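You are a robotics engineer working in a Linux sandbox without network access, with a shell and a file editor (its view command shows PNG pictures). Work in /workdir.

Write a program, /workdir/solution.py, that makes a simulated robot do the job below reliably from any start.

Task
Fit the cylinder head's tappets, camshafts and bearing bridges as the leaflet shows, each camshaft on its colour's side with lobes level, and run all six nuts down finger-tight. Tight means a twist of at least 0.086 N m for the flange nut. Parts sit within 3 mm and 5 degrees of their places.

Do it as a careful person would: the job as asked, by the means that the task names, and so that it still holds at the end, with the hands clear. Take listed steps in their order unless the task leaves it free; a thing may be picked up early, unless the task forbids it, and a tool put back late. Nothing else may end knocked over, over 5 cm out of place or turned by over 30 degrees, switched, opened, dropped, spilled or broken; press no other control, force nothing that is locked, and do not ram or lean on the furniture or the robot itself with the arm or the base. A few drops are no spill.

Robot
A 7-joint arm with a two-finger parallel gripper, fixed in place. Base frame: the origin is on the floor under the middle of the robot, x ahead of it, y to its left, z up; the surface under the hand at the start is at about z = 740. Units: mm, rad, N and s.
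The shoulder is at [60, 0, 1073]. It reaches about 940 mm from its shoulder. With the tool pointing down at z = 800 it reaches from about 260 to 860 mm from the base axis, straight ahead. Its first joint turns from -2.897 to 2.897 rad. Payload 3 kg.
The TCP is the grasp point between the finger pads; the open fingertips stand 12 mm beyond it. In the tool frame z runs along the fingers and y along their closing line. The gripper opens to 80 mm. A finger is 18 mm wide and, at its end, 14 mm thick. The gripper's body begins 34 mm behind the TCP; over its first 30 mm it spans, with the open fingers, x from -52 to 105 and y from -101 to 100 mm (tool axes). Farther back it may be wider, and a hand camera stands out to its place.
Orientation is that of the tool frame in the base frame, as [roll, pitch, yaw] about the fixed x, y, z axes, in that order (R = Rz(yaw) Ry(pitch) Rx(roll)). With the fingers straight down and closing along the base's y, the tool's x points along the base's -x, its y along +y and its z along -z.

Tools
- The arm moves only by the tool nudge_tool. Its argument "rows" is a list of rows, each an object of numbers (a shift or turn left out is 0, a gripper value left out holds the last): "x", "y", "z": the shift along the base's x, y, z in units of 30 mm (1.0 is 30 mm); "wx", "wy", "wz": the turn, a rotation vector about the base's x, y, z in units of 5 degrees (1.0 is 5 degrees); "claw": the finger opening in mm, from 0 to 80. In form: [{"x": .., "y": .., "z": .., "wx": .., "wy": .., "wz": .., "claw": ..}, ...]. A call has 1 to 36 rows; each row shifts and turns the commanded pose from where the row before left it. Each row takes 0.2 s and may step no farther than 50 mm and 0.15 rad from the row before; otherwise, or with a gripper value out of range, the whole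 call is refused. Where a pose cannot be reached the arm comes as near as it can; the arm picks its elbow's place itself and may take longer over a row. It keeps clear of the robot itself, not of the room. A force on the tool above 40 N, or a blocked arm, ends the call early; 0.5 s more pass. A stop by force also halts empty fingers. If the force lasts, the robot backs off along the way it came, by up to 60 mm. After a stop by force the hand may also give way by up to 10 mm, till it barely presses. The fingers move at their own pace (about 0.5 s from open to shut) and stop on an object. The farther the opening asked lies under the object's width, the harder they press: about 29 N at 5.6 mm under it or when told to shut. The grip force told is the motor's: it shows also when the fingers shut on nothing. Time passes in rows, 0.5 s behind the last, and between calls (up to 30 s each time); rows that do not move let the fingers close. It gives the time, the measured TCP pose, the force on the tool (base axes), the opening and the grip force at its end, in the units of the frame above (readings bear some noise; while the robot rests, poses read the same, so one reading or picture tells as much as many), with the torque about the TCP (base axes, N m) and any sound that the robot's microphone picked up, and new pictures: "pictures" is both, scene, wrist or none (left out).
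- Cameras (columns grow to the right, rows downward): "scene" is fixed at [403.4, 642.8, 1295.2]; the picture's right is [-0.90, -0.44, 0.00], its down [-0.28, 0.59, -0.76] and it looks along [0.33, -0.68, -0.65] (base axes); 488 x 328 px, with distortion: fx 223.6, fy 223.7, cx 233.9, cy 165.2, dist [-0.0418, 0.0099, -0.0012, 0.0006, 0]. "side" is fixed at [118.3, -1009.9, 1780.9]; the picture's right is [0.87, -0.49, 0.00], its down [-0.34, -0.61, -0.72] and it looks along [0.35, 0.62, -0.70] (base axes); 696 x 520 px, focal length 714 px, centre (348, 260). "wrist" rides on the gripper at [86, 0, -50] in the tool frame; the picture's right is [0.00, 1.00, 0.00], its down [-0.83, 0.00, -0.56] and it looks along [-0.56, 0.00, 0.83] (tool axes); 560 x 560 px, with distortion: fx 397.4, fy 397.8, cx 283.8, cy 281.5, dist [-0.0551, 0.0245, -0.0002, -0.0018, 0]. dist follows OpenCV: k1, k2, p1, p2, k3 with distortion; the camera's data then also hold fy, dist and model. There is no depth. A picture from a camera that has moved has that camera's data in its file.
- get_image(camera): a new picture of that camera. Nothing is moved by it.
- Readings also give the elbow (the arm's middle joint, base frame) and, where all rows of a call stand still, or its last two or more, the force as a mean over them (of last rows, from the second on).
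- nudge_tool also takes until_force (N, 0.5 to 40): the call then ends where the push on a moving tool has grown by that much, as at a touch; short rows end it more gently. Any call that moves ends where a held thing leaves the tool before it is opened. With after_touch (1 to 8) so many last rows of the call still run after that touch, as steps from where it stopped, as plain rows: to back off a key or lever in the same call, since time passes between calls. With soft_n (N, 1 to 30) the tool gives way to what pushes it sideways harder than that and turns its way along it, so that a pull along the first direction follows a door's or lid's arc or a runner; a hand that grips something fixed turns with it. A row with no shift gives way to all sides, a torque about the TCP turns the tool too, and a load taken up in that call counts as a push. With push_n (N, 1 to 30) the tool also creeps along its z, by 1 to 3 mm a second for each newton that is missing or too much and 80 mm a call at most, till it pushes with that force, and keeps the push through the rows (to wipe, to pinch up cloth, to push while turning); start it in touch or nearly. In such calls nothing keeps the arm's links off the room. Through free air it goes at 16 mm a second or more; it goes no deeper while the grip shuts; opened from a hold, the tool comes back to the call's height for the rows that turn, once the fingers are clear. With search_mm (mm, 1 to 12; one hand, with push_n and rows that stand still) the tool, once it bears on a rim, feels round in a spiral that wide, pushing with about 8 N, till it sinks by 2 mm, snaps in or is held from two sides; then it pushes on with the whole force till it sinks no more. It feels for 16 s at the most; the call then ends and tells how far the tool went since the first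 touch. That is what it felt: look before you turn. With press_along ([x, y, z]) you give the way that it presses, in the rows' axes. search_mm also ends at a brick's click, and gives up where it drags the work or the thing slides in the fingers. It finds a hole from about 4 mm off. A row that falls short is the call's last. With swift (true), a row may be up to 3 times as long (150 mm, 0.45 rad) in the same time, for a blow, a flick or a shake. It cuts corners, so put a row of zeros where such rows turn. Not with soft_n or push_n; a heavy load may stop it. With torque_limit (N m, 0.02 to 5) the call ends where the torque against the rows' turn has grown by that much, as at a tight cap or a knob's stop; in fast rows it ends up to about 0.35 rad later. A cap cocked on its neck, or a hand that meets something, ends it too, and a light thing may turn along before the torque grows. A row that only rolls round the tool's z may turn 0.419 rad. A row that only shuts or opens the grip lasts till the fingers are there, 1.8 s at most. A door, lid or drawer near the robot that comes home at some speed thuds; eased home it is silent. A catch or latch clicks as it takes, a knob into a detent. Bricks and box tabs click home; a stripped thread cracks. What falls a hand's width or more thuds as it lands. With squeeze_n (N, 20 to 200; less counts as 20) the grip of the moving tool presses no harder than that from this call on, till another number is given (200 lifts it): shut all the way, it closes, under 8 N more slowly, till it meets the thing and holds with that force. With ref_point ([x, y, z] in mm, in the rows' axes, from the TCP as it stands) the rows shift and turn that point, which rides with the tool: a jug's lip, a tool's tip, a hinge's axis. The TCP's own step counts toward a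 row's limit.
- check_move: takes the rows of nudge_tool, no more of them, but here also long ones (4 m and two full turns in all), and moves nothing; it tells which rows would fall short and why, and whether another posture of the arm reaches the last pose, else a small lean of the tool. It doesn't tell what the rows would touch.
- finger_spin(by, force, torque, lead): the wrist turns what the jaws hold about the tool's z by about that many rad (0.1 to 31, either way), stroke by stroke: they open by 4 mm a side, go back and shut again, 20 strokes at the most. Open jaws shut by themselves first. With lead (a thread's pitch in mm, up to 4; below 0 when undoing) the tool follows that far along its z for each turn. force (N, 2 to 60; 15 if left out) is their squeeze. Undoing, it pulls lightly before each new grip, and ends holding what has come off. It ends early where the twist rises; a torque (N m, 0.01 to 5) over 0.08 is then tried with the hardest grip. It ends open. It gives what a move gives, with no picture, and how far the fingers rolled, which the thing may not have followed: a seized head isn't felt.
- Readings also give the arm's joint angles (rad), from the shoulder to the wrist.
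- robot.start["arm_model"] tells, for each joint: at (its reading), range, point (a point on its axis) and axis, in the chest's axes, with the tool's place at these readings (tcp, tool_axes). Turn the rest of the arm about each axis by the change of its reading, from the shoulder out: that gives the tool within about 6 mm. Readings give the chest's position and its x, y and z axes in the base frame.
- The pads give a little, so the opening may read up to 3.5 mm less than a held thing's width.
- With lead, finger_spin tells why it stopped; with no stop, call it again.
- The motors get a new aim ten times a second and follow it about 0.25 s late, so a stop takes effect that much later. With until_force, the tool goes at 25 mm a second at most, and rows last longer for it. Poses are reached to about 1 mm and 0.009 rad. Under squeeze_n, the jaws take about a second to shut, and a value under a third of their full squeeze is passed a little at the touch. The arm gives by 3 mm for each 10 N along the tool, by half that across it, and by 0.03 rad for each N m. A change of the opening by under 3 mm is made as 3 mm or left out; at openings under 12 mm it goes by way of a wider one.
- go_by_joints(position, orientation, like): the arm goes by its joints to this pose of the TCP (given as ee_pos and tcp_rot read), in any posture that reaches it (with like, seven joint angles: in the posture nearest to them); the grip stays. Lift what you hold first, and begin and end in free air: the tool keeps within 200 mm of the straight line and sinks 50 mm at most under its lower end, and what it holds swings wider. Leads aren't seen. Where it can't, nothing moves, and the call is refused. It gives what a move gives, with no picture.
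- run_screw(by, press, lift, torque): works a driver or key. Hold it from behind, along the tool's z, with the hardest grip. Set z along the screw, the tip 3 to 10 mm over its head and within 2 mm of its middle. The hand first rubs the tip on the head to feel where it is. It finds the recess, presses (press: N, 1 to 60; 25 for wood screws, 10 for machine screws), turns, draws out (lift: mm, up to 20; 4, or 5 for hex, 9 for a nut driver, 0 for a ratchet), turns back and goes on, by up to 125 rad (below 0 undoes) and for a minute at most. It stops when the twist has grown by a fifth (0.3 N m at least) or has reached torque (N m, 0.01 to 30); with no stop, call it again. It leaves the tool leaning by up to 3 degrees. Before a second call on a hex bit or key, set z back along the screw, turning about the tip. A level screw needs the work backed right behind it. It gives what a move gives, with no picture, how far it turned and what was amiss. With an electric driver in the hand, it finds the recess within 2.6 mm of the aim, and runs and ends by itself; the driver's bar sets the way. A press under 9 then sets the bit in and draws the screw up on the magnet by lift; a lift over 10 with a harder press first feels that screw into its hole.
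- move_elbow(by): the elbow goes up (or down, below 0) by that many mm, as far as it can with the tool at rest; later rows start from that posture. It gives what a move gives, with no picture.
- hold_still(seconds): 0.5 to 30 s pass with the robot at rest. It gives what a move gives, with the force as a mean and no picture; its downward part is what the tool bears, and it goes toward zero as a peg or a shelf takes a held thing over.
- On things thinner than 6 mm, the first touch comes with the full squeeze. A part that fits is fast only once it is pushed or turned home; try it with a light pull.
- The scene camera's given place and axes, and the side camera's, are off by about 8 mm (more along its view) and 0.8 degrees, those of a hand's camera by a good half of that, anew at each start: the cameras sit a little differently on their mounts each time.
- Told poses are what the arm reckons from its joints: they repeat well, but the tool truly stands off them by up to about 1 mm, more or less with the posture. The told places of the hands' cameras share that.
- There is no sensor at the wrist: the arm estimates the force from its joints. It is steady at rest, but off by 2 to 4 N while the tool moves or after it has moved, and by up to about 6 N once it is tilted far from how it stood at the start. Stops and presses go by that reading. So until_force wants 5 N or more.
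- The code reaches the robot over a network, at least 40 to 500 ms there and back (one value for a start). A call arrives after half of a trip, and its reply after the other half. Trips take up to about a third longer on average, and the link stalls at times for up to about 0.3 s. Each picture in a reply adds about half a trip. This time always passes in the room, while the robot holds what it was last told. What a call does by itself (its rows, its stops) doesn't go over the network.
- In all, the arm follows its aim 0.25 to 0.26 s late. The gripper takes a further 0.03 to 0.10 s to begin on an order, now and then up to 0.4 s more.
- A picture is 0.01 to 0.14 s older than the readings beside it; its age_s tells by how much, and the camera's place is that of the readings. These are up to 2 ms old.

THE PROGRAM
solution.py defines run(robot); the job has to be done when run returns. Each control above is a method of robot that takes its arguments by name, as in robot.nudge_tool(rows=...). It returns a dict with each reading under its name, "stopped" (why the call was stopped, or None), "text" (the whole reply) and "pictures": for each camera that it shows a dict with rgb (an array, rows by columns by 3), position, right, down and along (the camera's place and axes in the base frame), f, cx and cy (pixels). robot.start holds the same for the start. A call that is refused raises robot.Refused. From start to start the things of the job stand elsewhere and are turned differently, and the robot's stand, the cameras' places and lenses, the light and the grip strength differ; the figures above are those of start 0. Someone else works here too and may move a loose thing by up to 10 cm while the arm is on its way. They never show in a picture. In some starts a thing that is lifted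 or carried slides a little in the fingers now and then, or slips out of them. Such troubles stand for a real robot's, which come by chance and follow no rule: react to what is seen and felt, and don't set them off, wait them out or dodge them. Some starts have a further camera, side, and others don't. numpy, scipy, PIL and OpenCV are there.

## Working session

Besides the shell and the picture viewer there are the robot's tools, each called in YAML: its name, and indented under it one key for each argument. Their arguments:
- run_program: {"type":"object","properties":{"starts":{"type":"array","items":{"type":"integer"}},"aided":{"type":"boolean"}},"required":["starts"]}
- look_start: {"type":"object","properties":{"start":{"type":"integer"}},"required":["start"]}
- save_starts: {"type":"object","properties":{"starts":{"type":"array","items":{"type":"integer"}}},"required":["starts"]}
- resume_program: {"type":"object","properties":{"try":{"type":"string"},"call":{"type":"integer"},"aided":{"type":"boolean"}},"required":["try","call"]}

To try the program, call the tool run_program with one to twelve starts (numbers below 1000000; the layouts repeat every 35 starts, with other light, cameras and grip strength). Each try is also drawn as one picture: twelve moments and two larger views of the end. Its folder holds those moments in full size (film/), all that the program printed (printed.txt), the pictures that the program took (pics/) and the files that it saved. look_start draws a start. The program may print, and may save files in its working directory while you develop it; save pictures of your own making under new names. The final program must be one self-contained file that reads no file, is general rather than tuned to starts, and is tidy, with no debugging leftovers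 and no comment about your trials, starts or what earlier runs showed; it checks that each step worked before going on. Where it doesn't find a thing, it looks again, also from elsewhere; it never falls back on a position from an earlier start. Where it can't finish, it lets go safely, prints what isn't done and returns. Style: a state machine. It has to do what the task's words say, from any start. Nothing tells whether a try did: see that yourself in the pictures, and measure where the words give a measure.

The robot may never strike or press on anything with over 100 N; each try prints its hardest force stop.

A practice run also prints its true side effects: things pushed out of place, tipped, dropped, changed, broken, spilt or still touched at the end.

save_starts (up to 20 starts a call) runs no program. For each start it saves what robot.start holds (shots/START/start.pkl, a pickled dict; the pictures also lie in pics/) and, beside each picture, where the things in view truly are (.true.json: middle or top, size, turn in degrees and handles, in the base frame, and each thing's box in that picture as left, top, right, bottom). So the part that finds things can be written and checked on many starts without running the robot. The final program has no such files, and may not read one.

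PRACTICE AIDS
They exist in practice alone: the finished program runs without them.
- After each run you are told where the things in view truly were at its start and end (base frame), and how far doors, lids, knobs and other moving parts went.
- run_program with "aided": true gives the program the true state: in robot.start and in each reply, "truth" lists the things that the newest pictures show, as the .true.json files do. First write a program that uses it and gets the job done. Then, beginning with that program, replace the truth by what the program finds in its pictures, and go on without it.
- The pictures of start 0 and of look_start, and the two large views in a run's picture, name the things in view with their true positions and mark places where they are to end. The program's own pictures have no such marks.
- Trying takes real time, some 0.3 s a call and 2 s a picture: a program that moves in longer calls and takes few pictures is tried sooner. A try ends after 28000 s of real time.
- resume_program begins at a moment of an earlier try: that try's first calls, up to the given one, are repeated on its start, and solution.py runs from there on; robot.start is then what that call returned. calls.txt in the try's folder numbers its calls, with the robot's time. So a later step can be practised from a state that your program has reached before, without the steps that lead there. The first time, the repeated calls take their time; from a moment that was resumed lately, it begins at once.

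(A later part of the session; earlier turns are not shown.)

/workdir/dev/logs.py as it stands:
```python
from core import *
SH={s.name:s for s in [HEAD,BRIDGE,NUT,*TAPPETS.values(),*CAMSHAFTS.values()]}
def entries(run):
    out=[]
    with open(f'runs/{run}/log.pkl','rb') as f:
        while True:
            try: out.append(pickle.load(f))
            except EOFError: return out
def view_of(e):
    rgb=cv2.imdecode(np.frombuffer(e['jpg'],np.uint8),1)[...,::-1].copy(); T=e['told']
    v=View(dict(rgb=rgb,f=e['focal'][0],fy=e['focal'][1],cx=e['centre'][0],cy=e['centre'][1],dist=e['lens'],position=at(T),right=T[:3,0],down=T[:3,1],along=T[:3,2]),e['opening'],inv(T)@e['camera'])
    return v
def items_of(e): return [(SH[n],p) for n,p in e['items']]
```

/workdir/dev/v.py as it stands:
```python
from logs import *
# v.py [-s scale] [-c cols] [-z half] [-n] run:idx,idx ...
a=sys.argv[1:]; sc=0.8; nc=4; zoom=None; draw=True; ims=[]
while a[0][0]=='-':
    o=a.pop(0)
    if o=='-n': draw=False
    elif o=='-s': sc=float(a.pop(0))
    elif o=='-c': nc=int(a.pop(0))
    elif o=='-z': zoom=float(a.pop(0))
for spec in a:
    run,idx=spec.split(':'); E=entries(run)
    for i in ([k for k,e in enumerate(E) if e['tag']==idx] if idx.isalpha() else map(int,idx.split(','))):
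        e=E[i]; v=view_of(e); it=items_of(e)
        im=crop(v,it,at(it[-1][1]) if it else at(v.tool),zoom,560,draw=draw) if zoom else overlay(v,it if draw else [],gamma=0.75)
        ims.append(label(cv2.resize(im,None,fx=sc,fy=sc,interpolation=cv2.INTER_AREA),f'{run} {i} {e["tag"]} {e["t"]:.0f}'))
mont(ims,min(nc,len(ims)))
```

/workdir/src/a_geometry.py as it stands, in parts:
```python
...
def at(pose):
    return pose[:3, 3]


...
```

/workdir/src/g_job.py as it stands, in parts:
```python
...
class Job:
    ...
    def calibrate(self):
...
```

```bash
cd /workdir && python3 - <<'E'
import glob,re,numpy as np
for f in sorted(glob.glob('runs/023_*/notes.txt')+glob.glob('runs/017_*/notes.txt')):
    t=open(f).read()
    cal=re.findall(r' cal (.*)',t)[-1]; v=[float(x) for x in re.findall(r'-?\d+\.\d*',cal)]
    def med(pat):
        a=np.array([[float(x) for x in m.split()] for m in re.findall(pat+r'[^\[\n]*\[([^\]]*)\]',t)]); return np.median(a,0).round(1) if len(a) else ''
    g=[float(m) for m in re.findall(r'held nut[^\n]*\n(?:[^\n]*\n){1,6}?\d+ insert gap (\S+)',t)]
    print(f[14:17],'z',v[2],'cor',v[6:9],'tap',med('held \w+ tappet'),'nut',med('held nut'),'set',med(' settled'),'head',med(' head q'),'gap',np.round(g[:7],1))
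E
sed -n '/^def calibrate/,/^def /p' src/c_vision.py
```

```text
390 z 840.3 cor [-2.0, -1.8, -1.5] tap [-0.2  0.1  0. ] nut [0.7 0.1 0. ] set [ 0.  -0.3  0. ] head [-0.5 -0.1 -0.1] gap [7.7 7.5 7.5 7.6 7.7 7.5]
391 z 839.6 cor [-1.5, -3.0, -0.3] tap [-0.1  0.3  0.1] nut [0.  0.4 0.1] set [-0.2  0.1  0.2] head [-0.1 -0.1 -0.1] gap [8.2 7.8 7.8 7.6 7.3 7.4]
393 z 839.6 cor [-2.9, 0.3, -1.4] tap [ 0.4 -0.1  0.2] nut [0.7 0.  0. ] set [0.  0.  0.1] head [-0.2  0.2  0.1] gap [7.5 7.3 7.5 7.4 7.5 7.6]
397 z 838.5 cor [-4.1, 1.3, 6.4] tap [0.4 0.4 0.2] nut [ 0.3  0.4 -0.1] set [-0.2  0.1 -0.1] head [-0.6 -0.1  0.3] gap [7.6 8.  8.7 8.  8.  7.9]
399 z 839.8 cor [-1.1, -1.6, 2.7] tap [0.4 0.3 0.1] nut [ 0.8  0.3 -0.1] set [-0.1  0.   0. ] head [-0.3 -0.4  0.1] gap [7.5 8.1 7.9 7.9 7.6 8.2]
402 z 840.3 cor [-0.9, 3.5, -3.1] tap [ 0.2 -0.1  0.4] nut [-0.7 -0.1  0.4] set [-0.1  0.2 -0.1] head [-0.3  0.4  0. ] gap [7.4 7.1 7.1 6.6 8.9 6.7]
404 z 840.4 cor [-2.0, -4.2, 1.5] tap [-0.6  0.3  0.4] nut [-0.4  0.2  0. ] set [ 0.   0.  -0.2] head [0.1 0.  0. ] gap [7.7 7.7 7.9 7.7 7.7 7.8]
406 z 841.0 cor [-1.7, -0.8, 1.7] tap [ 0.  -0.1  0.3] nut [ 0.8 -0.1 -0.1] set [ 0.1  0.  -0.1] head [0.4 0.  0.1] gap [7.5 7.4 7.8 7.9 7.8 7.7]
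408 z 840.4 cor [1.2, -2.6, 2.0] tap [ 0.   0.2 -0.2] nut [-0.4  0.2 -0.4] set [0.1 0.  0.2] head [-0.1 -0.1  0. ] gap [6.8 7.4 7.5 7.4 7.4 8.6]
409 z 840.0 cor [-2.7, 1.2, 7.5] tap [-0.2  0.2  0.2] nut [ 0.4  0.2 -0.5] set [0.  0.2 0. ] head [-0.2 -0.2 -0.1] gap [7.4 7.1 7.1 7.3 7.9 7.4]
420 z 840.1 cor [1.0, -5.2, -5.4] tap [ 0.2  0.3 -0.1] nut  set [0.  0.  0.2] head [-0.2  0.3  0.3] gap []
421 z 841.1 cor [-0.1, -5.5, -4.1] tap [ 0.  -0.1 -0.4] nut [-1.1 -0.1  0.4] set [0.1 0.1 0. ] head [ 0.  -0.5 -0.1] gap [6.8 6.4 8.9 6.4 7.1 6.3]
422 z 840.6 cor [0.1, 1.1, 6.7] tap [-0.4  0.   0.1] nut [-0.1  0.   0.2] set [-0.1  0.  -0.1] head [0. 0. 0.] gap [7.5 7.3 8.2 7.5 7.7 7.7]
423 z 840.3 cor [-0.9, 3.2, 8.7] tap [0.1 0.1 0.3] nut [-0.1  0.1 -0.3] set [ 0.   0.  -0.2] head [ 0.  -0.2  0.2] gap [7.9 7.7 7.5 7.8 7.9 7.7]
424 z 840.7 cor [-2.8, 3.3, -13.8] tap [ 1.8  0.1 -2.4] nut [ 1.7  0.  -1.7] set [ 0.1 -0.1  0.1] head [ 0.1 -0.1 -0.2] gap [ 9.8  9.8 10.   9.4 10.  10.  10.1]
427 z 839.6 cor [0.8, -2.5, 10.2] tap [0.4 0.  0.5] nut [ 0.3 -0.1 -0.6] set [-0.2  0.  -0.2] head [-0.3 -0.2  0.1] gap [7.6 7.7 7.6 7.6 7.5]
429 z 839.6 cor [-0.7, -0.9, 3.4] tap [ 0.5  0.3 -0.1] nut [-0.2  0.3 -0.2] set [0.  0.1 0. ] head [ 0.1 -0.4 -0.1] gap [7.  7.5 7.8 7.  6.9 7.5]
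430 z 840.2 cor [5.5, 0.9, -8.2] tap [ 0.3  0.2 -0.2] nut  set [-0.1  0.2 -0.1] head [-0.1 -0.1  0.1] gap []
431 z 840.8 cor [0.6, -1.1, -3.7] tap [0.  0.2 0.1] nut [ 0.8  0.1 -0.1] set [ 0.   0.2 -0.2] head [0.1 0.  0. ] gap [7.7 8.  7.7 7.6 7.7 7.8]
433 z 840.1 cor [-0.4, 1.8, 8.7] tap [ 0.5 -0.1  0.2] nut [ 0.4 -0.1 -0.4] set [-0.1 -0.1 -0.2] head [ 0.3 -0.4  0. ] gap [7.7 7.6 7.8 7.9 7.8 7.4]
435 z 840.0 cor [-1.3, -3.0, 4.4] tap [ 0.3  0.4 -0.2] nut [ 0.3  0.4 -0. ] set [ 0.   0.1 -0.1] head [ 0.  -0.3  0. ] gap [6.9 6.6 7.  7.3 6.9 7. ]
436 z 839.5 cor [-2.0, -1.6, -1.2] tap [ 0.7  0.  -0.4] nut [-0.2  0.  -0.1] set [0. 0. 0.] head [-0.2  0.1  0.2] gap [8.  7.7 8.3 8.2 8.  8.3]
def calibrate(head, marks, views, reaches):
    """Refines the head's pose and the way that the hand camera truly sits on its mount.

    `marks` are (shape, pose) of round things on the bench that serve as further landmarks.
    """
    correction = inv(views[0].told) @ views[0].camera
    poses = [head] + [pose for _, pose in marks]
    freedom = np.r_[MOUNT_PLAY, HEAD_PLAY, np.tile([3, 3, 0.3, 0, 0, 0], len(marks))]
    for reach in reaches:
        matrix, vector = np.eye(len(freedom)), np.zeros(len(freedom))
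        vector[:6] = -np.r_[at(correction), turn_of(correction)] / freedom[:6]
        for view in views:
            for i, shape in enumerate([HEAD] + [shape for shape, _ in marks]):
                covers = [(HEAD, poses[0])] if i else []
                points, gradients, offsets, contrasts = measure_edges(shape, poses[i], view, reach, covers)
                rows = np.zeros((len(points), len(freedom)))
                rows[:, :6] = -twist_rows(points, gradients, view.camera)
                rows[:, 6 * i + 6:6 * i + 12] = twist_rows(points, gradients, poses[i])
                rows *= freedom
                weighted = rows.T * weights_of(offsets, contrasts, reach)
                matrix += weighted @ rows
                vector += weighted @ offsets
        steps = (np.linalg.solve(matrix, vector) * freedom).reshape(-1, 6)
        correction = correction @ twisted(steps[0])
        poses = [pose @ twisted(step) for pose, step in zip(poses, steps[1:])]
        for view in views:
            view.camera = view.told @ correction
    return poses[0], correction


def tints(rgb, ground):<stdin>:8: SyntaxWarning: invalid escape sequence '\w'
```

```bash
cd /workdir && grep -n "PLAY =\|CLOSING_IN =" src/*.py; cat > dev/t_cal.py <<'E'
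from logs import *
for run in sys.argv[1:]:
    E=entries('023_start'+run); cal=[view_of(e) for e in E if e['tag']=='cal']; sv=[view_of(e) for e in E if e['tag']=='survey']
    S=[e for e in E if e['tag']=='survey'][0]; head=S['head']; marks=[(SH[n],p) for n,p in S['items'] if 'tappet' in n][:8]
    c0=inv(cal[0].told)@cal[0].camera
    al=[e for e in E if e['tag']=='align'][0]; near=view_of(al)
    out=[at(c0)]
    h,c=calibrate(head,marks,cal+sv,(3,2,2,1.5)); out.append(np.r_[at(c),at(h)[2]])
    near.camera=near.told@c
    h,c=calibrate(h,marks,cal+sv+[near],(5,3,2,2,1.5)); out.append(np.r_[at(c),at(h)[2]])
    print(run,*[o.round(1) for o in out],'dist',norm(at(near.camera)-at(head)).round(),flush=True)
E
python3 dev/t_cal.py 424 421 435 & python3 dev/t_cal.py 427 436 433; wait; python3 dev/v.py -s 0.6 -c 3 -n 023_start424:0,2,4,6,12,14
```

```text
src/c_vision.py:4:MOUNT_PLAY, HEAD_PLAY = (5, 5, 5, 0.01, 0.01, 0.01), (8, 8, 2, 0, 0, 0.05)
src/c_vision.py:5:CLOSING_IN = (5, 4, 3, 3, 2, 2)    # how far from a shape's edges, in pixels, those of the picture are sought
427 [ 0.8 -2.5 10.2] [  0.8  -2.6  10.2 839.6] [  0.8  -2.7  10.1 839.8] dist 86.0
424 [ -2.8   3.3 -13.8] [ -2.8   3.3 -13.9 840.8] [ -3.1   3.4 -13.9 840.7] dist 103.0
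436 [-2.  -1.6 -1.2] [ -2.   -1.6  -1.2 839.5] [ -1.9  -1.8  -1.5 839.9] dist 95.0
421 [-0.1 -5.5 -4.1] [ -0.   -5.5  -4.3 841.2] [ -0.6  -5.6  -4.4 841.3] dist 97.0
433 [-0.4  1.8  8.7] [ -0.4   1.8   8.6 840.2] [ -0.6   1.8   8.7 840. ] dist 88.0
435 [-1.3 -3.   4.4] [ -1.3  -3.    4.3 840.1] [ -1.5  -3.    4.4 840. ] dist 91.0
```

View /workdir/pics/a.png

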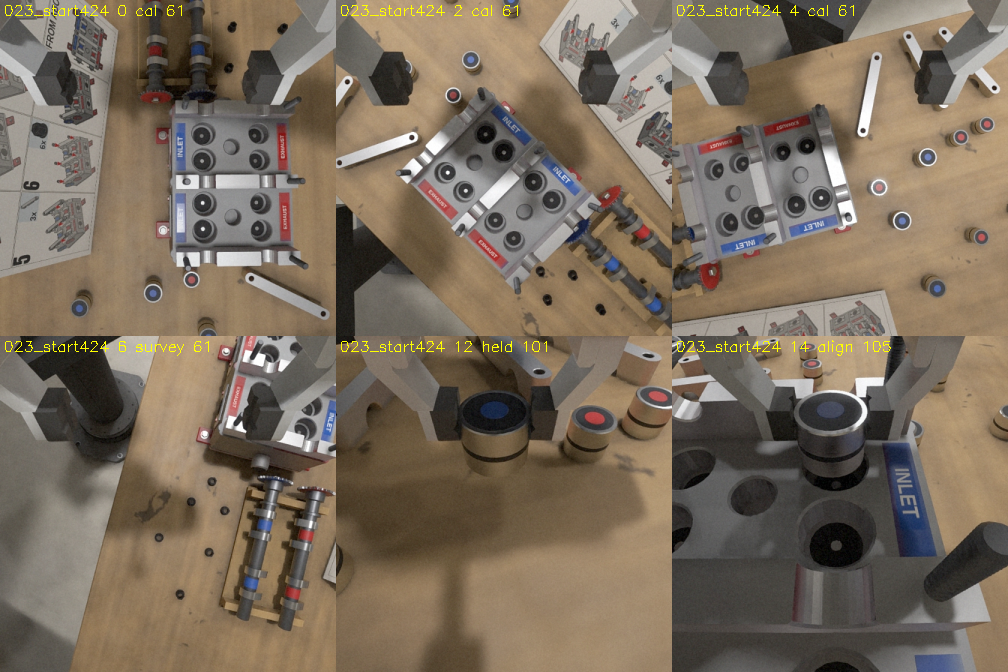

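```bash
cd /workdir && ls && wc -l src/* && cat build.py && cat src/g_job.py
```

```text
all.txt
build.py
dev
ev
n
old
pics
rep
runs
shots
solution.py
src
start0
   169 src/a_geometry.py
   144 src/b_shapes.py
   356 src/c_vision.py
   257 src/d_arm.py
   241 src/e_kinds.py
   316 src/f_bench.py
   499 src/g_job.py
  1982 total
import sys, glob, re
dev = len(sys.argv) > 1
text = ''.join(open(f).read().rstrip('\n') + '\n\n\n' for f in sorted(glob.glob('/workdir/src/[a-y]_*.py'))).rstrip('\n') + '\n'
if dev:
    text += open('/workdir/dev/hooks.py').read() + f'LAST_STEP = {sys.argv[1]}\n' + ''.join(open(f).read() for f in sys.argv[2:])
else:
    text = ''.join(l for l in text.splitlines(True) if not l.rstrip().endswith('#dev'))
compile(text, 'solution.py', 'exec')
open('/workdir/solution.py', 'w').write(text)
print(len(text.splitlines()), 'lines')
# ---------------------------------------------------------------- the job

class State(Enum):
    FIND_HEAD = auto()
    CALIBRATE = auto()
    SURVEY = auto()
    CHOOSE = auto()
    APPROACH = auto()
    GRASP = auto()
    SLIDE = auto()
    CARRY = auto()
    SET_DOWN = auto()
    ALIGN = auto()
    INSERT = auto()
    FASTEN = auto()
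    UNDO = auto()
    LEVEL = auto()
    VERIFY = auto()
    INSPECT = auto()
    PUT_BACK = auto()
    LOOK_AGAIN = auto()
    SEARCH = auto()
    EXAMINE = auto()
    WITHDRAW = auto()
    DONE = auto()


ABOVE_ALL = TABLE + 305    # the hand stays higher than this until it has seen what stands on the bench
TORQUE = 0.14              # N m, to which the nuts are run down
THREAD, RUN = 1.25, 7.5    # the studs' pitch, and how far a nut goes down on them
SURVEYED = ((300, 80), (260, -130), (100, 270), (-120, 270), (-260, 110), (-320, -100))


class Job:
    """The state machine. Each state has a method of its name, which returns the next state."""

    def __init__(self, robot):
        self.robot, self.arm = robot, Arm(robot)
        self.correction = np.eye(4)
        self.bench = self.move = None
        self.head_views = []
        self.step = None                     # of the leaflet
        self.leads = []                      # where a fallen part may lie
        self.searches = self.setbacks = 0    # since a part was last fitted

    def run(self):
        state = State.FIND_HEAD
        while state is not State.DONE:
            note('==', state.name)  #dev
            try:
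                state = getattr(self, state.name.lower())()
            except self.robot.Refused as refusal:
                print(f'The robot refused a call: {refusal}')
                self.arm.aim = self.arm.measured()
                state = State.DONE if state is State.WITHDRAW else State.WITHDRAW

    # ------------------------------------------------------------ seeing and moving

    def look(self):
        return View(self.robot.get_image(camera='wrist')['pictures']['wrist'], self.arm.opening, self.correction)

    def holds(self):
        return self.arm.reply['gripper_force'] > 5 and self.arm.opening > 9

    def travel(self, goal, opening=None, then=()):
        """Takes the hand, and what it holds, to a pose from which it can go on through the poses `then`."""
        arm, terrain = self.arm, self.bench.terrain()
        points = hand_points(round(max(arm.opening, opening or 0)))
        if self.holds():
            points = np.r_[points, carried(self.move.held, self.move.part.kind.shape.skin)]
        arm.unfold(terrain, points)
        if arm.skewed() and not self.holds():
            arm.square_up(terrain, points)
            note('squared', arm.reply['joint angles'])  #dev
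        way = arm.route(goal, terrain, points)
        if way is None or not arm.reaches(way + list(then)):
            note('no way', way is None, at(goal), np.array(attitude(goal)) / DEG, arm.stretch(goal), arm.twist(goal), arm.reply['joint angles'])  #dev
            return False
        return arm.follow(way, claw=opening)

    def look_at(self, target, distance, pitches, twist=None, lowest=0.0, aside=0.0):
        """A list with one picture of a target, or an empty one if the arm can't get there."""
        twist = self.arm.twist(self.arm.aim) if twist is None else twist * DEG
        for tool in self.bench.viewpoints(target, distance, pitches, twist, lowest, aside)[:12:2]:
            if self.travel(tool, 80):
                return [self.look()]
        return []

    def look_round(self, target, distance, pitches, lowest):
        """Pictures of a target from three sides."""
        nearest = np.copysign(115, self.arm.twist(self.arm.aim))
        return [view for twist in (nearest, 0, -nearest) for view in self.look_at(target, distance, pitches, twist, lowest)]

    def measure_held(self, view):
        """Finds how the part sits in the fingers, if the picture shows that well."""
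        move, kind = self.move, self.move.part.kind
        starts = twists(x=(0, -3, 3), z=(0, -3, 3, 7), pitch=(0, -7, 7, -14, 14) if kind.long else (0,))
        pose, quality = best_fit(kind.shape, view.tool @ move.held, [view], kind.sway, starts, (), view.tool, 0.012)
        note('held', kind.name, f'q{quality:.2f}', six(inv(view.tool) @ pose @ move.grasp.tool), 'w', self.arm.opening)  #dev
        keep('held', view, [(kind.shape, pose)], prior=view.tool @ move.held)  #dev
        if quality > kind.sure and not move.grasp.slack:
            move.held = inv(view.tool) @ pose

    def head_in(self, view, covers):
        """The head's pose as a picture shows it. This takes out the arm's error in its present posture."""
        head = self.bench.head
        pose, quality = fit(HEAD, head, [view], (1, 1, 0.7, 0, 0, 0.002), CLOSING_IN, covers + self.bench.fitted()[1:])
        note('head', f'q{quality:.2f}', six(inv(head) @ pose))  #dev
        return pose if quality > 0.3 and alike(pose, head, 3.5, 0.02) else head

    def seen_in(self, seat):
        """Looks at a seat. Returns the pose of what is in it relative to the seat, or None if that doesn't show."""
        bench, kind, view = self.bench, seat.kind, self.look()
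        seated = self.head_in(view, [(kind.shape, bench.head @ seat.pose)]) @ seat.pose
        starts = twists(z=(0, 3, 6), roll=(0, -8, 8, -16, 16) if kind.rolls_in_seat else (0,),
                        yaw=(0, -20, 20) if kind is NUT_KIND else (0,))
        pose, quality = best_fit(kind.shape, seated, [view], kind.rattle, starts, bench.fitted(but=seat))
        note('verify', kind.name, f'q{quality:.2f}', six(inv(seated) @ pose), tilts())  #dev
        keep('verify', view, [(kind.shape, pose)], prior=seated)  #dev
        return inv(seated) @ pose if quality > kind.sure else None

    def gap(self):
        """How high the tool is over where it has the part in its place."""
        return at(self.arm.measured())[2] - at(self.move.place)[2]

    def let_go(self):
        """Opens the fingers and draws them off along their faces, so that they don't hook the part."""
        move, arm, kind = self.move, self.arm, self.move.part.kind
        arm.grip(kind.to_leave(move.grasp))
        across = arm.aim[:3, 1]
        off = shift(*20 * unit(Z - across[2] * across)) @ arm.aim
        arm.follow([off, shift(z=kind.peek) @ arm.aim], 15)

    def lost(self):
        """The part is no longer in the fingers, and it isn't known how it lies."""
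        part = self.move.part
        part.pose, part.fallen = self.arm.aim @ self.move.held, True
        note('LOST', part.kind.name, at(inv(self.bench.head) @ part.pose))  #dev
        return State.LOOK_AGAIN

    def missed(self):
        """The part wasn't seen or gripped as expected."""
        part = self.move.part
        part.fallen |= self.bench.misses(part) > 0
        self.bench.missed.append((part.kind, at(part.pose)))
        note('MISSED', part.kind.name, at(inv(self.bench.head) @ part.pose))  #dev
        return State.LOOK_AGAIN

    # ------------------------------------------------------------ finding the things

    def find_head(self):
        def sighting(view, centre=(200, 0, DECK), half=750, step=4):
            found = Plan([view], centre, half, step).seek(HEAD, shift(z=DECK), np.arange(0, 360, 6) * DEG, 1)
            return found[0] if found else (0, shift(500, 0, DECK))

        def guesses():
            views = [View(picture, self.arm.opening if camera == 'wrist' else None)
                     for camera, picture in self.robot.start['pictures'].items()]
            yield from sorted(map(sighting, views), key=lambda found: -found[0])
            for bearing in (0, 45, 90, -45, -90):
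                for view in self.look_at(carried(turn(bearing * DEG * Z), (560, 0, DECK)), 450, (26, 18, 10), 0, ABOVE_ALL):
                    yield sighting(view)

        for score, guess in guesses():
            self.bench = Bench(self.arm, guess)
            for view in self.look_at(at(guess), 380, (30, 22, 14), -120, ABOVE_ALL) if score > 0.4 else ():
                note('guess', score, at(guess))  #dev
                score, self.bench.head = sighting(view, at(guess), 260, 3)
                note('seen', score, at(self.bench.head))  #dev
                if score > 0.6:
                    return State.CALIBRATE
        print('The cylinder head was not found.')
        return State.WITHDRAW

    def calibrate(self):
        head = self.bench.head
        for twist, aside, pitches in ((-130, 95, (30, 22, 14)), (-70, -95, (14, 22, 30)), (0, 0, (34, 26, 18)),
                                      (70, 95, (14, 22, 30)), (130, -95, (30, 22, 14))):
            self.head_views += self.look_at(at(head), 325, pitches, twist, ABOVE_ALL, aside)
        if len(self.head_views) < 3:
            return State.WITHDRAW
        self.bench.head, self.correction = calibrate(reconcile(head, self.head_views), [], self.head_views, CLOSING_IN)
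        note('cal', six(self.bench.head), six(self.correction))  #dev
        return State.SURVEY

    def survey(self):
        bench = self.bench
        views = [view for x, y in SURVEYED
                 for view in self.look_at(carried(bench.head, (x, y, -90)), 430, (32, 24, 16, 8), None, ABOVE_ALL)]
        bench.others = corners_of(other_things(self.head_views + views, bench.head), bench.head)
        bench.update(views, at(bench.head), 540)
        marks = [(kind.shape, part.pose) for kind in TAPPET_KINDS.values() for part in bench.candidates(kind)]
        bench.head, self.correction = calibrate(bench.head, marks, self.head_views + views, (6, 5, 4, 3, 3, 2, 2, 2, 1.5))
        note('cal', six(bench.head), six(self.correction))  #dev
        bench.refine(views, bench.loose)
        for view in self.head_views: keep('cal', view, [(HEAD, bench.head)])  #dev
        for view in views: keep('survey', view, [(p.kind.shape, p.pose) for p in bench.loose], head=bench.head, others=bench.others)  #dev
        inventory(bench)  #dev
        return State.CHOOSE

    # ------------------------------------------------------------ taking a part

    def choose(self):
        seats = self.bench.next_seats()
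        if not seats or seats[0].step != self.step:
            return State.INSPECT
        seats = [seat for seat in seats if seat.failures < 6]
        if not seats or self.setbacks > 14:
            return State.WITHDRAW
        self.move = self.bench.best_move(seats)
        if self.move is None:
            return State.SEARCH if self.searches < 3 else State.WITHDRAW
        m = self.move; note('move', m.part.kind.name, at(inv(self.bench.head) @ m.part.pose), m.grasp.use, f'c{m.cost:.1f}', np.array(attitude(m.pick)) / DEG, '->', at(m.seat.pose) if m.seat else f'aside {m.grasp.tilt} {at(inv(self.bench.head) @ m.goal)}', np.array(attitude(inv(self.bench.head) @ m.place)) / DEG)  #dev
        return State.APPROACH

    def approach(self):
        move, bench = self.move, self.bench
        part, kind = move.part, move.part.kind
        if not self.travel(shift(z=kind.peek) @ move.pick, kind.to_take(move.grasp), [move.pick]):
            bench.shunned.append(move.pick)
            self.setbacks += 0.5
            return State.LOOK_AGAIN if self.arm.reply['stopped'] else State.CHOOSE
        view = self.look()
        starts = twists(x=(0, -3, 3), y=(0, -3, 3), yaw=(0, 20, -20) if kind is NUT_KIND and not part.fallen else (0,))
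        if part.fallen:
            pivot, freedom = shift(*at(part.pose)), (2, 2, 0.5, 0.01, 0.01, 0.03)
        else:
            pivot, freedom = part.pose, (3, 3, 0.7 * (not part.measured), 0.04 * kind.rolls_in_seat, 0, kind.slew)
        pose, quality = best_fit(kind.shape, part.pose, [view], freedom, starts, bench.fitted(), pivot)
        note('peek', f'q{quality:.2f}', six(inv(part.pose) @ pose))  #dev
        keep('peek', view, [(kind.shape, pose)], prior=part.pose)  #dev
        if quality < kind.sure * (0.6 if part.fallen else 1):
            return self.missed()
        as_planned = part.measured or alike(pose, part.pose, 3, 4 * DEG)
        move.pick = pose @ inv(part.pose) @ move.pick
        part.pose, part.measured = pose, True
        return State.GRASP if as_planned else State.CHOOSE

    def grasp(self):
        move, arm = self.move, self.arm
        part, kind = move.part, move.part.kind
        over = shift(z=kind.peek) @ move.pick
        arm.follow([over])
        short = arm.feel(move.pick, 8, 5, 2.5)
        note('down', short, six(inv(move.pick) @ arm.measured()))  #dev
        if short < 2.5:
            arm.settle(move.pick)
            note('settled', six(inv(move.pick) @ arm.measured()))  #dev
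            if move.grasp.use == 'push':
                return State.SLIDE
            arm.grip(0)
            note('grip', arm.opening, arm.reply['gripper_force'])  #dev
            if self.holds() and abs(arm.opening - kind.width - move.grasp.bulge) < 2.5 + move.grasp.slack:
                self.bench.loose.remove(part)
                move.held = shift(*at(inv(arm.measured()) @ move.pick) * (1, 0, 1)) @ move.held
                if kind is NUT_KIND and part.seat:
                    return State.FASTEN
                return {'drag': State.SLIDE, 'roll': State.LEVEL}.get(move.grasp.use, State.CARRY)
            arm.grip(kind.to_take(move.grasp))
        arm.follow([over], 15)
        self.bench.shunned.append(move.pick)
        return self.missed()

    def slide(self):
        move, arm = self.move, self.arm
        arm.feel(move.place, 12, 5, 10)
        move.part.pose = arm.aim @ move.held
        if move.grasp.use == 'push':
            arm.follow([shift(*4 * unit(at(move.pick) - at(move.place))) @ arm.aim])
        self.let_go()
        return State.LOOK_AGAIN

    def carry(self):
        move, arm, kind = self.move, self.arm, self.move.part.kind
        arm.rise(kind.peek - 15, 10)
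        if not self.holds():
            return self.lost()
        self.measure_held(self.look())
        goal = move.goal @ inv(move.held)
        arrived = self.travel(shift(z=kind.entry + 7 if move.seat else 20) @ goal, then=[goal])
        if not self.holds():
            return self.lost()
        if not arrived:
            self.bench.shunned.append(move.place)
            return State.PUT_BACK
        return State.ALIGN if move.seat else State.SET_DOWN

    def set_down(self):
        move, arm, part = self.move, self.arm, self.move.part
        self.measure_held(self.look())
        place = move.goal @ inv(move.held)
        arm.follow([shift(z=20) @ place], 15)
        if self.holds():
            arm.feel(shift(z=-2) @ place, 6, 2, 5)
        note('set down', six(inv(place) @ arm.measured()), arm.reply['force'])  #dev
        if not self.holds():
            return self.lost()
        self.let_go()
        self.setbacks += 1
        part.pose, part.measured = move.goal, False
        if part.fallen:
            self.leads = [part]
            return State.EXAMINE
        self.bench.loose.append(part)
        return State.CHOOSE

    # ------------------------------------------------------------ fitting it

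    def align(self):
        move, arm, kind = self.move, self.arm, self.move.part.kind
        for _ in range(4):
            view = self.look()
            self.measure_held(view)
            head = self.head_in(view, [(kind.shape, view.tool @ move.held)])
            move.place = head @ inv(self.bench.head) @ move.goal @ inv(move.held)
            wanted = shift(z=kind.entry + 7) @ move.place
            error = wanted @ inv(view.tool)
            aside = norm((carried(error, at(view.tool @ move.held)) - at(view.tool @ move.held))[:2])
            note('align', six(inv(view.tool) @ wanted), aside)  #dev
            keep('align', view, [(HEAD, head), (kind.shape, view.tool @ move.held)], head=self.bench.head)  #dev
            move.bias = arm.aim @ inv(view.tool)
            if aside < 0.6 and norm(turn_of(error)) < 0.012:
                break
            arm.follow([move.bias @ wanted], 10)
            if not self.holds():
                return self.lost()
        return State.INSERT

    def insert(self):
        move, arm, kind = self.move, self.arm, self.move.part.kind
        arm.feel(shift(z=kind.drop or -2) @ move.bias @ move.place, kind.push, 2, 4.5)
        note('insert', 'gap', self.gap(), six(inv(move.place) @ arm.measured()), arm.reply['force'])  #dev
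        if self.gap() > kind.lodged and self.holds():
            arm.press(8, search_mm=3)
            note('search', 'gap', self.gap(), six(inv(move.place) @ arm.measured()), arm.reply['stopped'])  #dev
        if self.gap() > kind.lodged and self.holds():
            keep('stuck', self.look(), [])  #dev
            move.seat.failures += 1
            arm.follow([shift(z=kind.entry + 7) @ move.place], 10)
            if not self.holds():
                return self.lost()
            return State.ALIGN if move.seat.failures % 3 else State.PUT_BACK
        if kind is NUT_KIND:
            return State.FASTEN if self.holds() else self.lost()
        self.let_go()
        return State.VERIFY

    def fasten(self):
        move, arm, height = self.move, self.arm, RUN
        move.place, move.held = move.place @ move.held @ move.grasp.tool, inv(move.grasp.tool)
        if move.part.seat:    # it was found on its stud
            height = np.clip(at(move.part.pose)[2] - at(move.goal)[2], 0, RUN)
            move.place, move.part.seat = shift(z=-height) @ move.pick, None
        arm.grip(NUT_KIND.to_leave(move.grasp))
        for _ in range(6):
            over_stud = shift(*at(move.place) + height * Z) @ hand(attitude(arm.aim)[0])
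            arm.follow([over_stud], 5)
            arm.settle(over_stud)
            rolled = arm.spin(by=31, force=20, torque=TORQUE, lead=THREAD)
            height = max(0, height - rolled * THREAD / (2 * np.pi))
            note('spin', f'rolled {rolled:.1f} left {height:.1f} gap', self.gap(), six(inv(move.place) @ arm.measured())[:18], arm.reply['stopped'])  #dev
            if 'twist' in (arm.reply['stopped'] or ''):
                if height > 3.5:
                    break
                arm.rise(NUT_KIND.peek, 15)
                return State.VERIFY
        return State.UNDO

    def undo(self):
        """Takes off a nut that has jammed before it was down, or that doesn't get tight."""
        move, arm = self.move, self.arm
        move.seat.failures += 1
        for _ in range(3):
            rolled = arm.spin(by=-31, force=20, lead=-THREAD)
            note('undo', rolled, 'gap', self.gap(), arm.opening, arm.reply['gripper_force'], arm.reply['stopped'])  #dev
            if self.holds():
                move.goal = flat(*at(move.goal), heading((arm.aim @ move.held)[:, 0]))
                arm.rise(NUT_KIND.entry, 10)
                break
        return State.ALIGN if self.holds() else self.lost()

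    def level(self):
        """Rolls a camshaft in its seat till its lobes are level."""
        move, arm = self.move, self.arm
        self.measure_held(self.look())
        shaft = arm.measured() @ move.held
        roll = turn_of(inv(move.goal) @ shaft)[0]
        note('level', roll / DEG, tilts())  #dev
        arm.follow([turn(-roll * move.goal[:3, 0], at(shaft)) @ arm.aim])
        self.let_go()
        return State.VERIFY

    def verify(self):
        seat = self.move.seat
        off = self.seen_in(seat)
        if off is None or not seat.kind.is_in(off, *HOME):
            seat.failures += 1
            return self.lost()
        seat.filled = True
        self.searches = self.setbacks = 0
        return State.CHOOSE

    def inspect(self):
        """Checks after each step of the leaflet that the lobes are level, as fitting other parts may roll a camshaft."""
        bench = self.bench
        for seat in bench.seats:
            kind, seated = seat.kind, bench.head @ seat.pose
            over = (shift(z=kind.peek) @ seated @ grasp.tool for grasp in kind.grasps if grasp.use == 'roll')
            if seat.filled and any(self.travel(tool, kind.width + kind.play) for tool in over):
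                off = self.seen_in(seat)
                if off is not None and abs(turn_of(off)[0]) > (2.7 + 0.4 * seat.failures) * DEG:
                    seat.filled, seat.failures = False, seat.failures + 1
                    bench.loose.append(Part(kind, seated @ off, score=3, seat=seat))
        seats = bench.next_seats()
        if seats and seats[0].step > LAST_STEP:  #dev
            return State.WITHDRAW  #dev
        if not seats:
            return State.WITHDRAW
        self.step = seats[0].step
        return State.CHOOSE

    # ------------------------------------------------------------ when a part isn't where it should be

    def put_back(self):
        move, part = self.move, self.move.part
        move.seat, move.goal, part.fallen = None, move.pick @ inv(move.grasp.tool), True
        if not self.travel(shift(z=20) @ move.goal @ inv(move.held)):
            now = self.arm.aim @ move.held
            move.goal = shift(z=-self.bench.terrain().headroom(carried(now, part.kind.shape.skin), 0)) @ now
        return State.SET_DOWN if self.holds() else self.lost()

    def look_again(self):
        bench, part, kind = self.bench, self.move.part, self.move.part.kind
        self.setbacks += 1
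        spot = np.r_[at(part.pose)[:2], bench.level + 15]
        lowest = DECK + 60 + kind.shape.radius
        if part.fallen:
            self.arm.grip(max(self.arm.opening, kind.width + 6))
            self.arm.rise(max(0.0, lowest + 20 - at(self.arm.aim)[2]), 20)
        views = self.look_round(spot, 300 + 1.3 * kind.shape.radius, (24, 16, 32, 8), lowest)
        known = bench.loose = [other for other in bench.loose if other is not part]
        bench.update(views, spot, 260)
        if part.fallen:    # what has newly turned up of its kind may lie in any way
            bench.loose = [new for new in bench.loose
                           if new.kind is not kind or any(norm(at(new.pose) - at(old.pose)) < 8 for old in known)]
        self.leads = [part] if part.fallen and bench.misses(part) else []
        if part.fallen or bench.lacks(kind):
            self.leads += bench.strays(kind, views, spot, 220)
        for view in views: keep('again', view, [(p.kind.shape, p.pose) for p in bench.loose + self.leads[:1]], **snapshot(self, kind, spot))  #dev
        inventory(bench, self.leads)  #dev
        return State.EXAMINE if part.fallen or self.leads else State.CHOOSE

    def search(self):
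        bench = self.bench
        self.searches += 1
        twist = 100 * np.cos(2 * self.searches)
        views = [view for x, y in SURVEYED + ((0, -170), (0, 0))
                 for view in self.look_at(carried(bench.head, (x, 0.8 * y, -90)), 430, (16, 24, 8, 32), twist, ABOVE_ALL)]
        bench.update(views, at(bench.head), 540)
        kinds = dict.fromkeys(seat.kind for seat in bench.next_seats())
        self.leads = [lead for kind in kinds if bench.lacks(kind) for lead in bench.strays(kind, views, at(bench.head), 480)]
        for view in views: keep('search', view, [(p.kind.shape, p.pose) for p in bench.loose + self.leads[:1]], **snapshot(self, list(kinds)[0], at(bench.head)))  #dev
        inventory(bench, self.leads)  #dev
        return State.EXAMINE

    def examine(self):
        if not self.leads:
            return State.CHOOSE if self.searches else State.SEARCH
        bench, lead = self.bench, self.leads.pop(0)
        kind, radius = lead.kind, lead.kind.shape.radius
        bench.loose.append(lead)
        views = self.look_round(at(lead.pose), 150 + 1.1 * radius, (4, 14, 24, 34), (DECK + 60 + radius / 2) * kind.long)
        bench.loose.remove(lead)
        found = bench.strays(kind, views, at(lead.pose), 25 + radius, lead.pose)
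        note('examined', ' | '.join(f'q{p.quality:.2f} s{p.score:.2f} {at(inv(bench.head) @ p.pose)} t{np.arccos(p.pose[2, 2]) / DEG:.0f}' for p in found))  #dev
        for view in views: keep('examine', view, [(p.kind.shape, p.pose) for p in found[:1]], **snapshot(self, kind, at(lead.pose)))  #dev
        if not found or found[0].score < kind.certain:
            bench.missed.append((kind, at(lead.pose)))
            return State.EXAMINE
        bench.adopt(found[0])
        return State.CHOOSE

    # ------------------------------------------------------------ the end

    def withdraw(self):
        arm = self.arm
        if self.holds():
            arm.feel(shift(z=TABLE - at(arm.aim)[2]) @ arm.aim, 8, 5, 0)
            self.let_go()
        arm.rise(max(0.0, ABOVE_ALL + 30 - at(arm.aim)[2]))
        for seat in self.bench.seats:
            if not seat.filled:
                print(f'Not done: the {seat.kind.name} at {at(seat.pose)[:2]} mm from the middle of the head.')
        return State.DONE


def run(robot):
    watch(robot)  #dev
    Job(robot).run()
```

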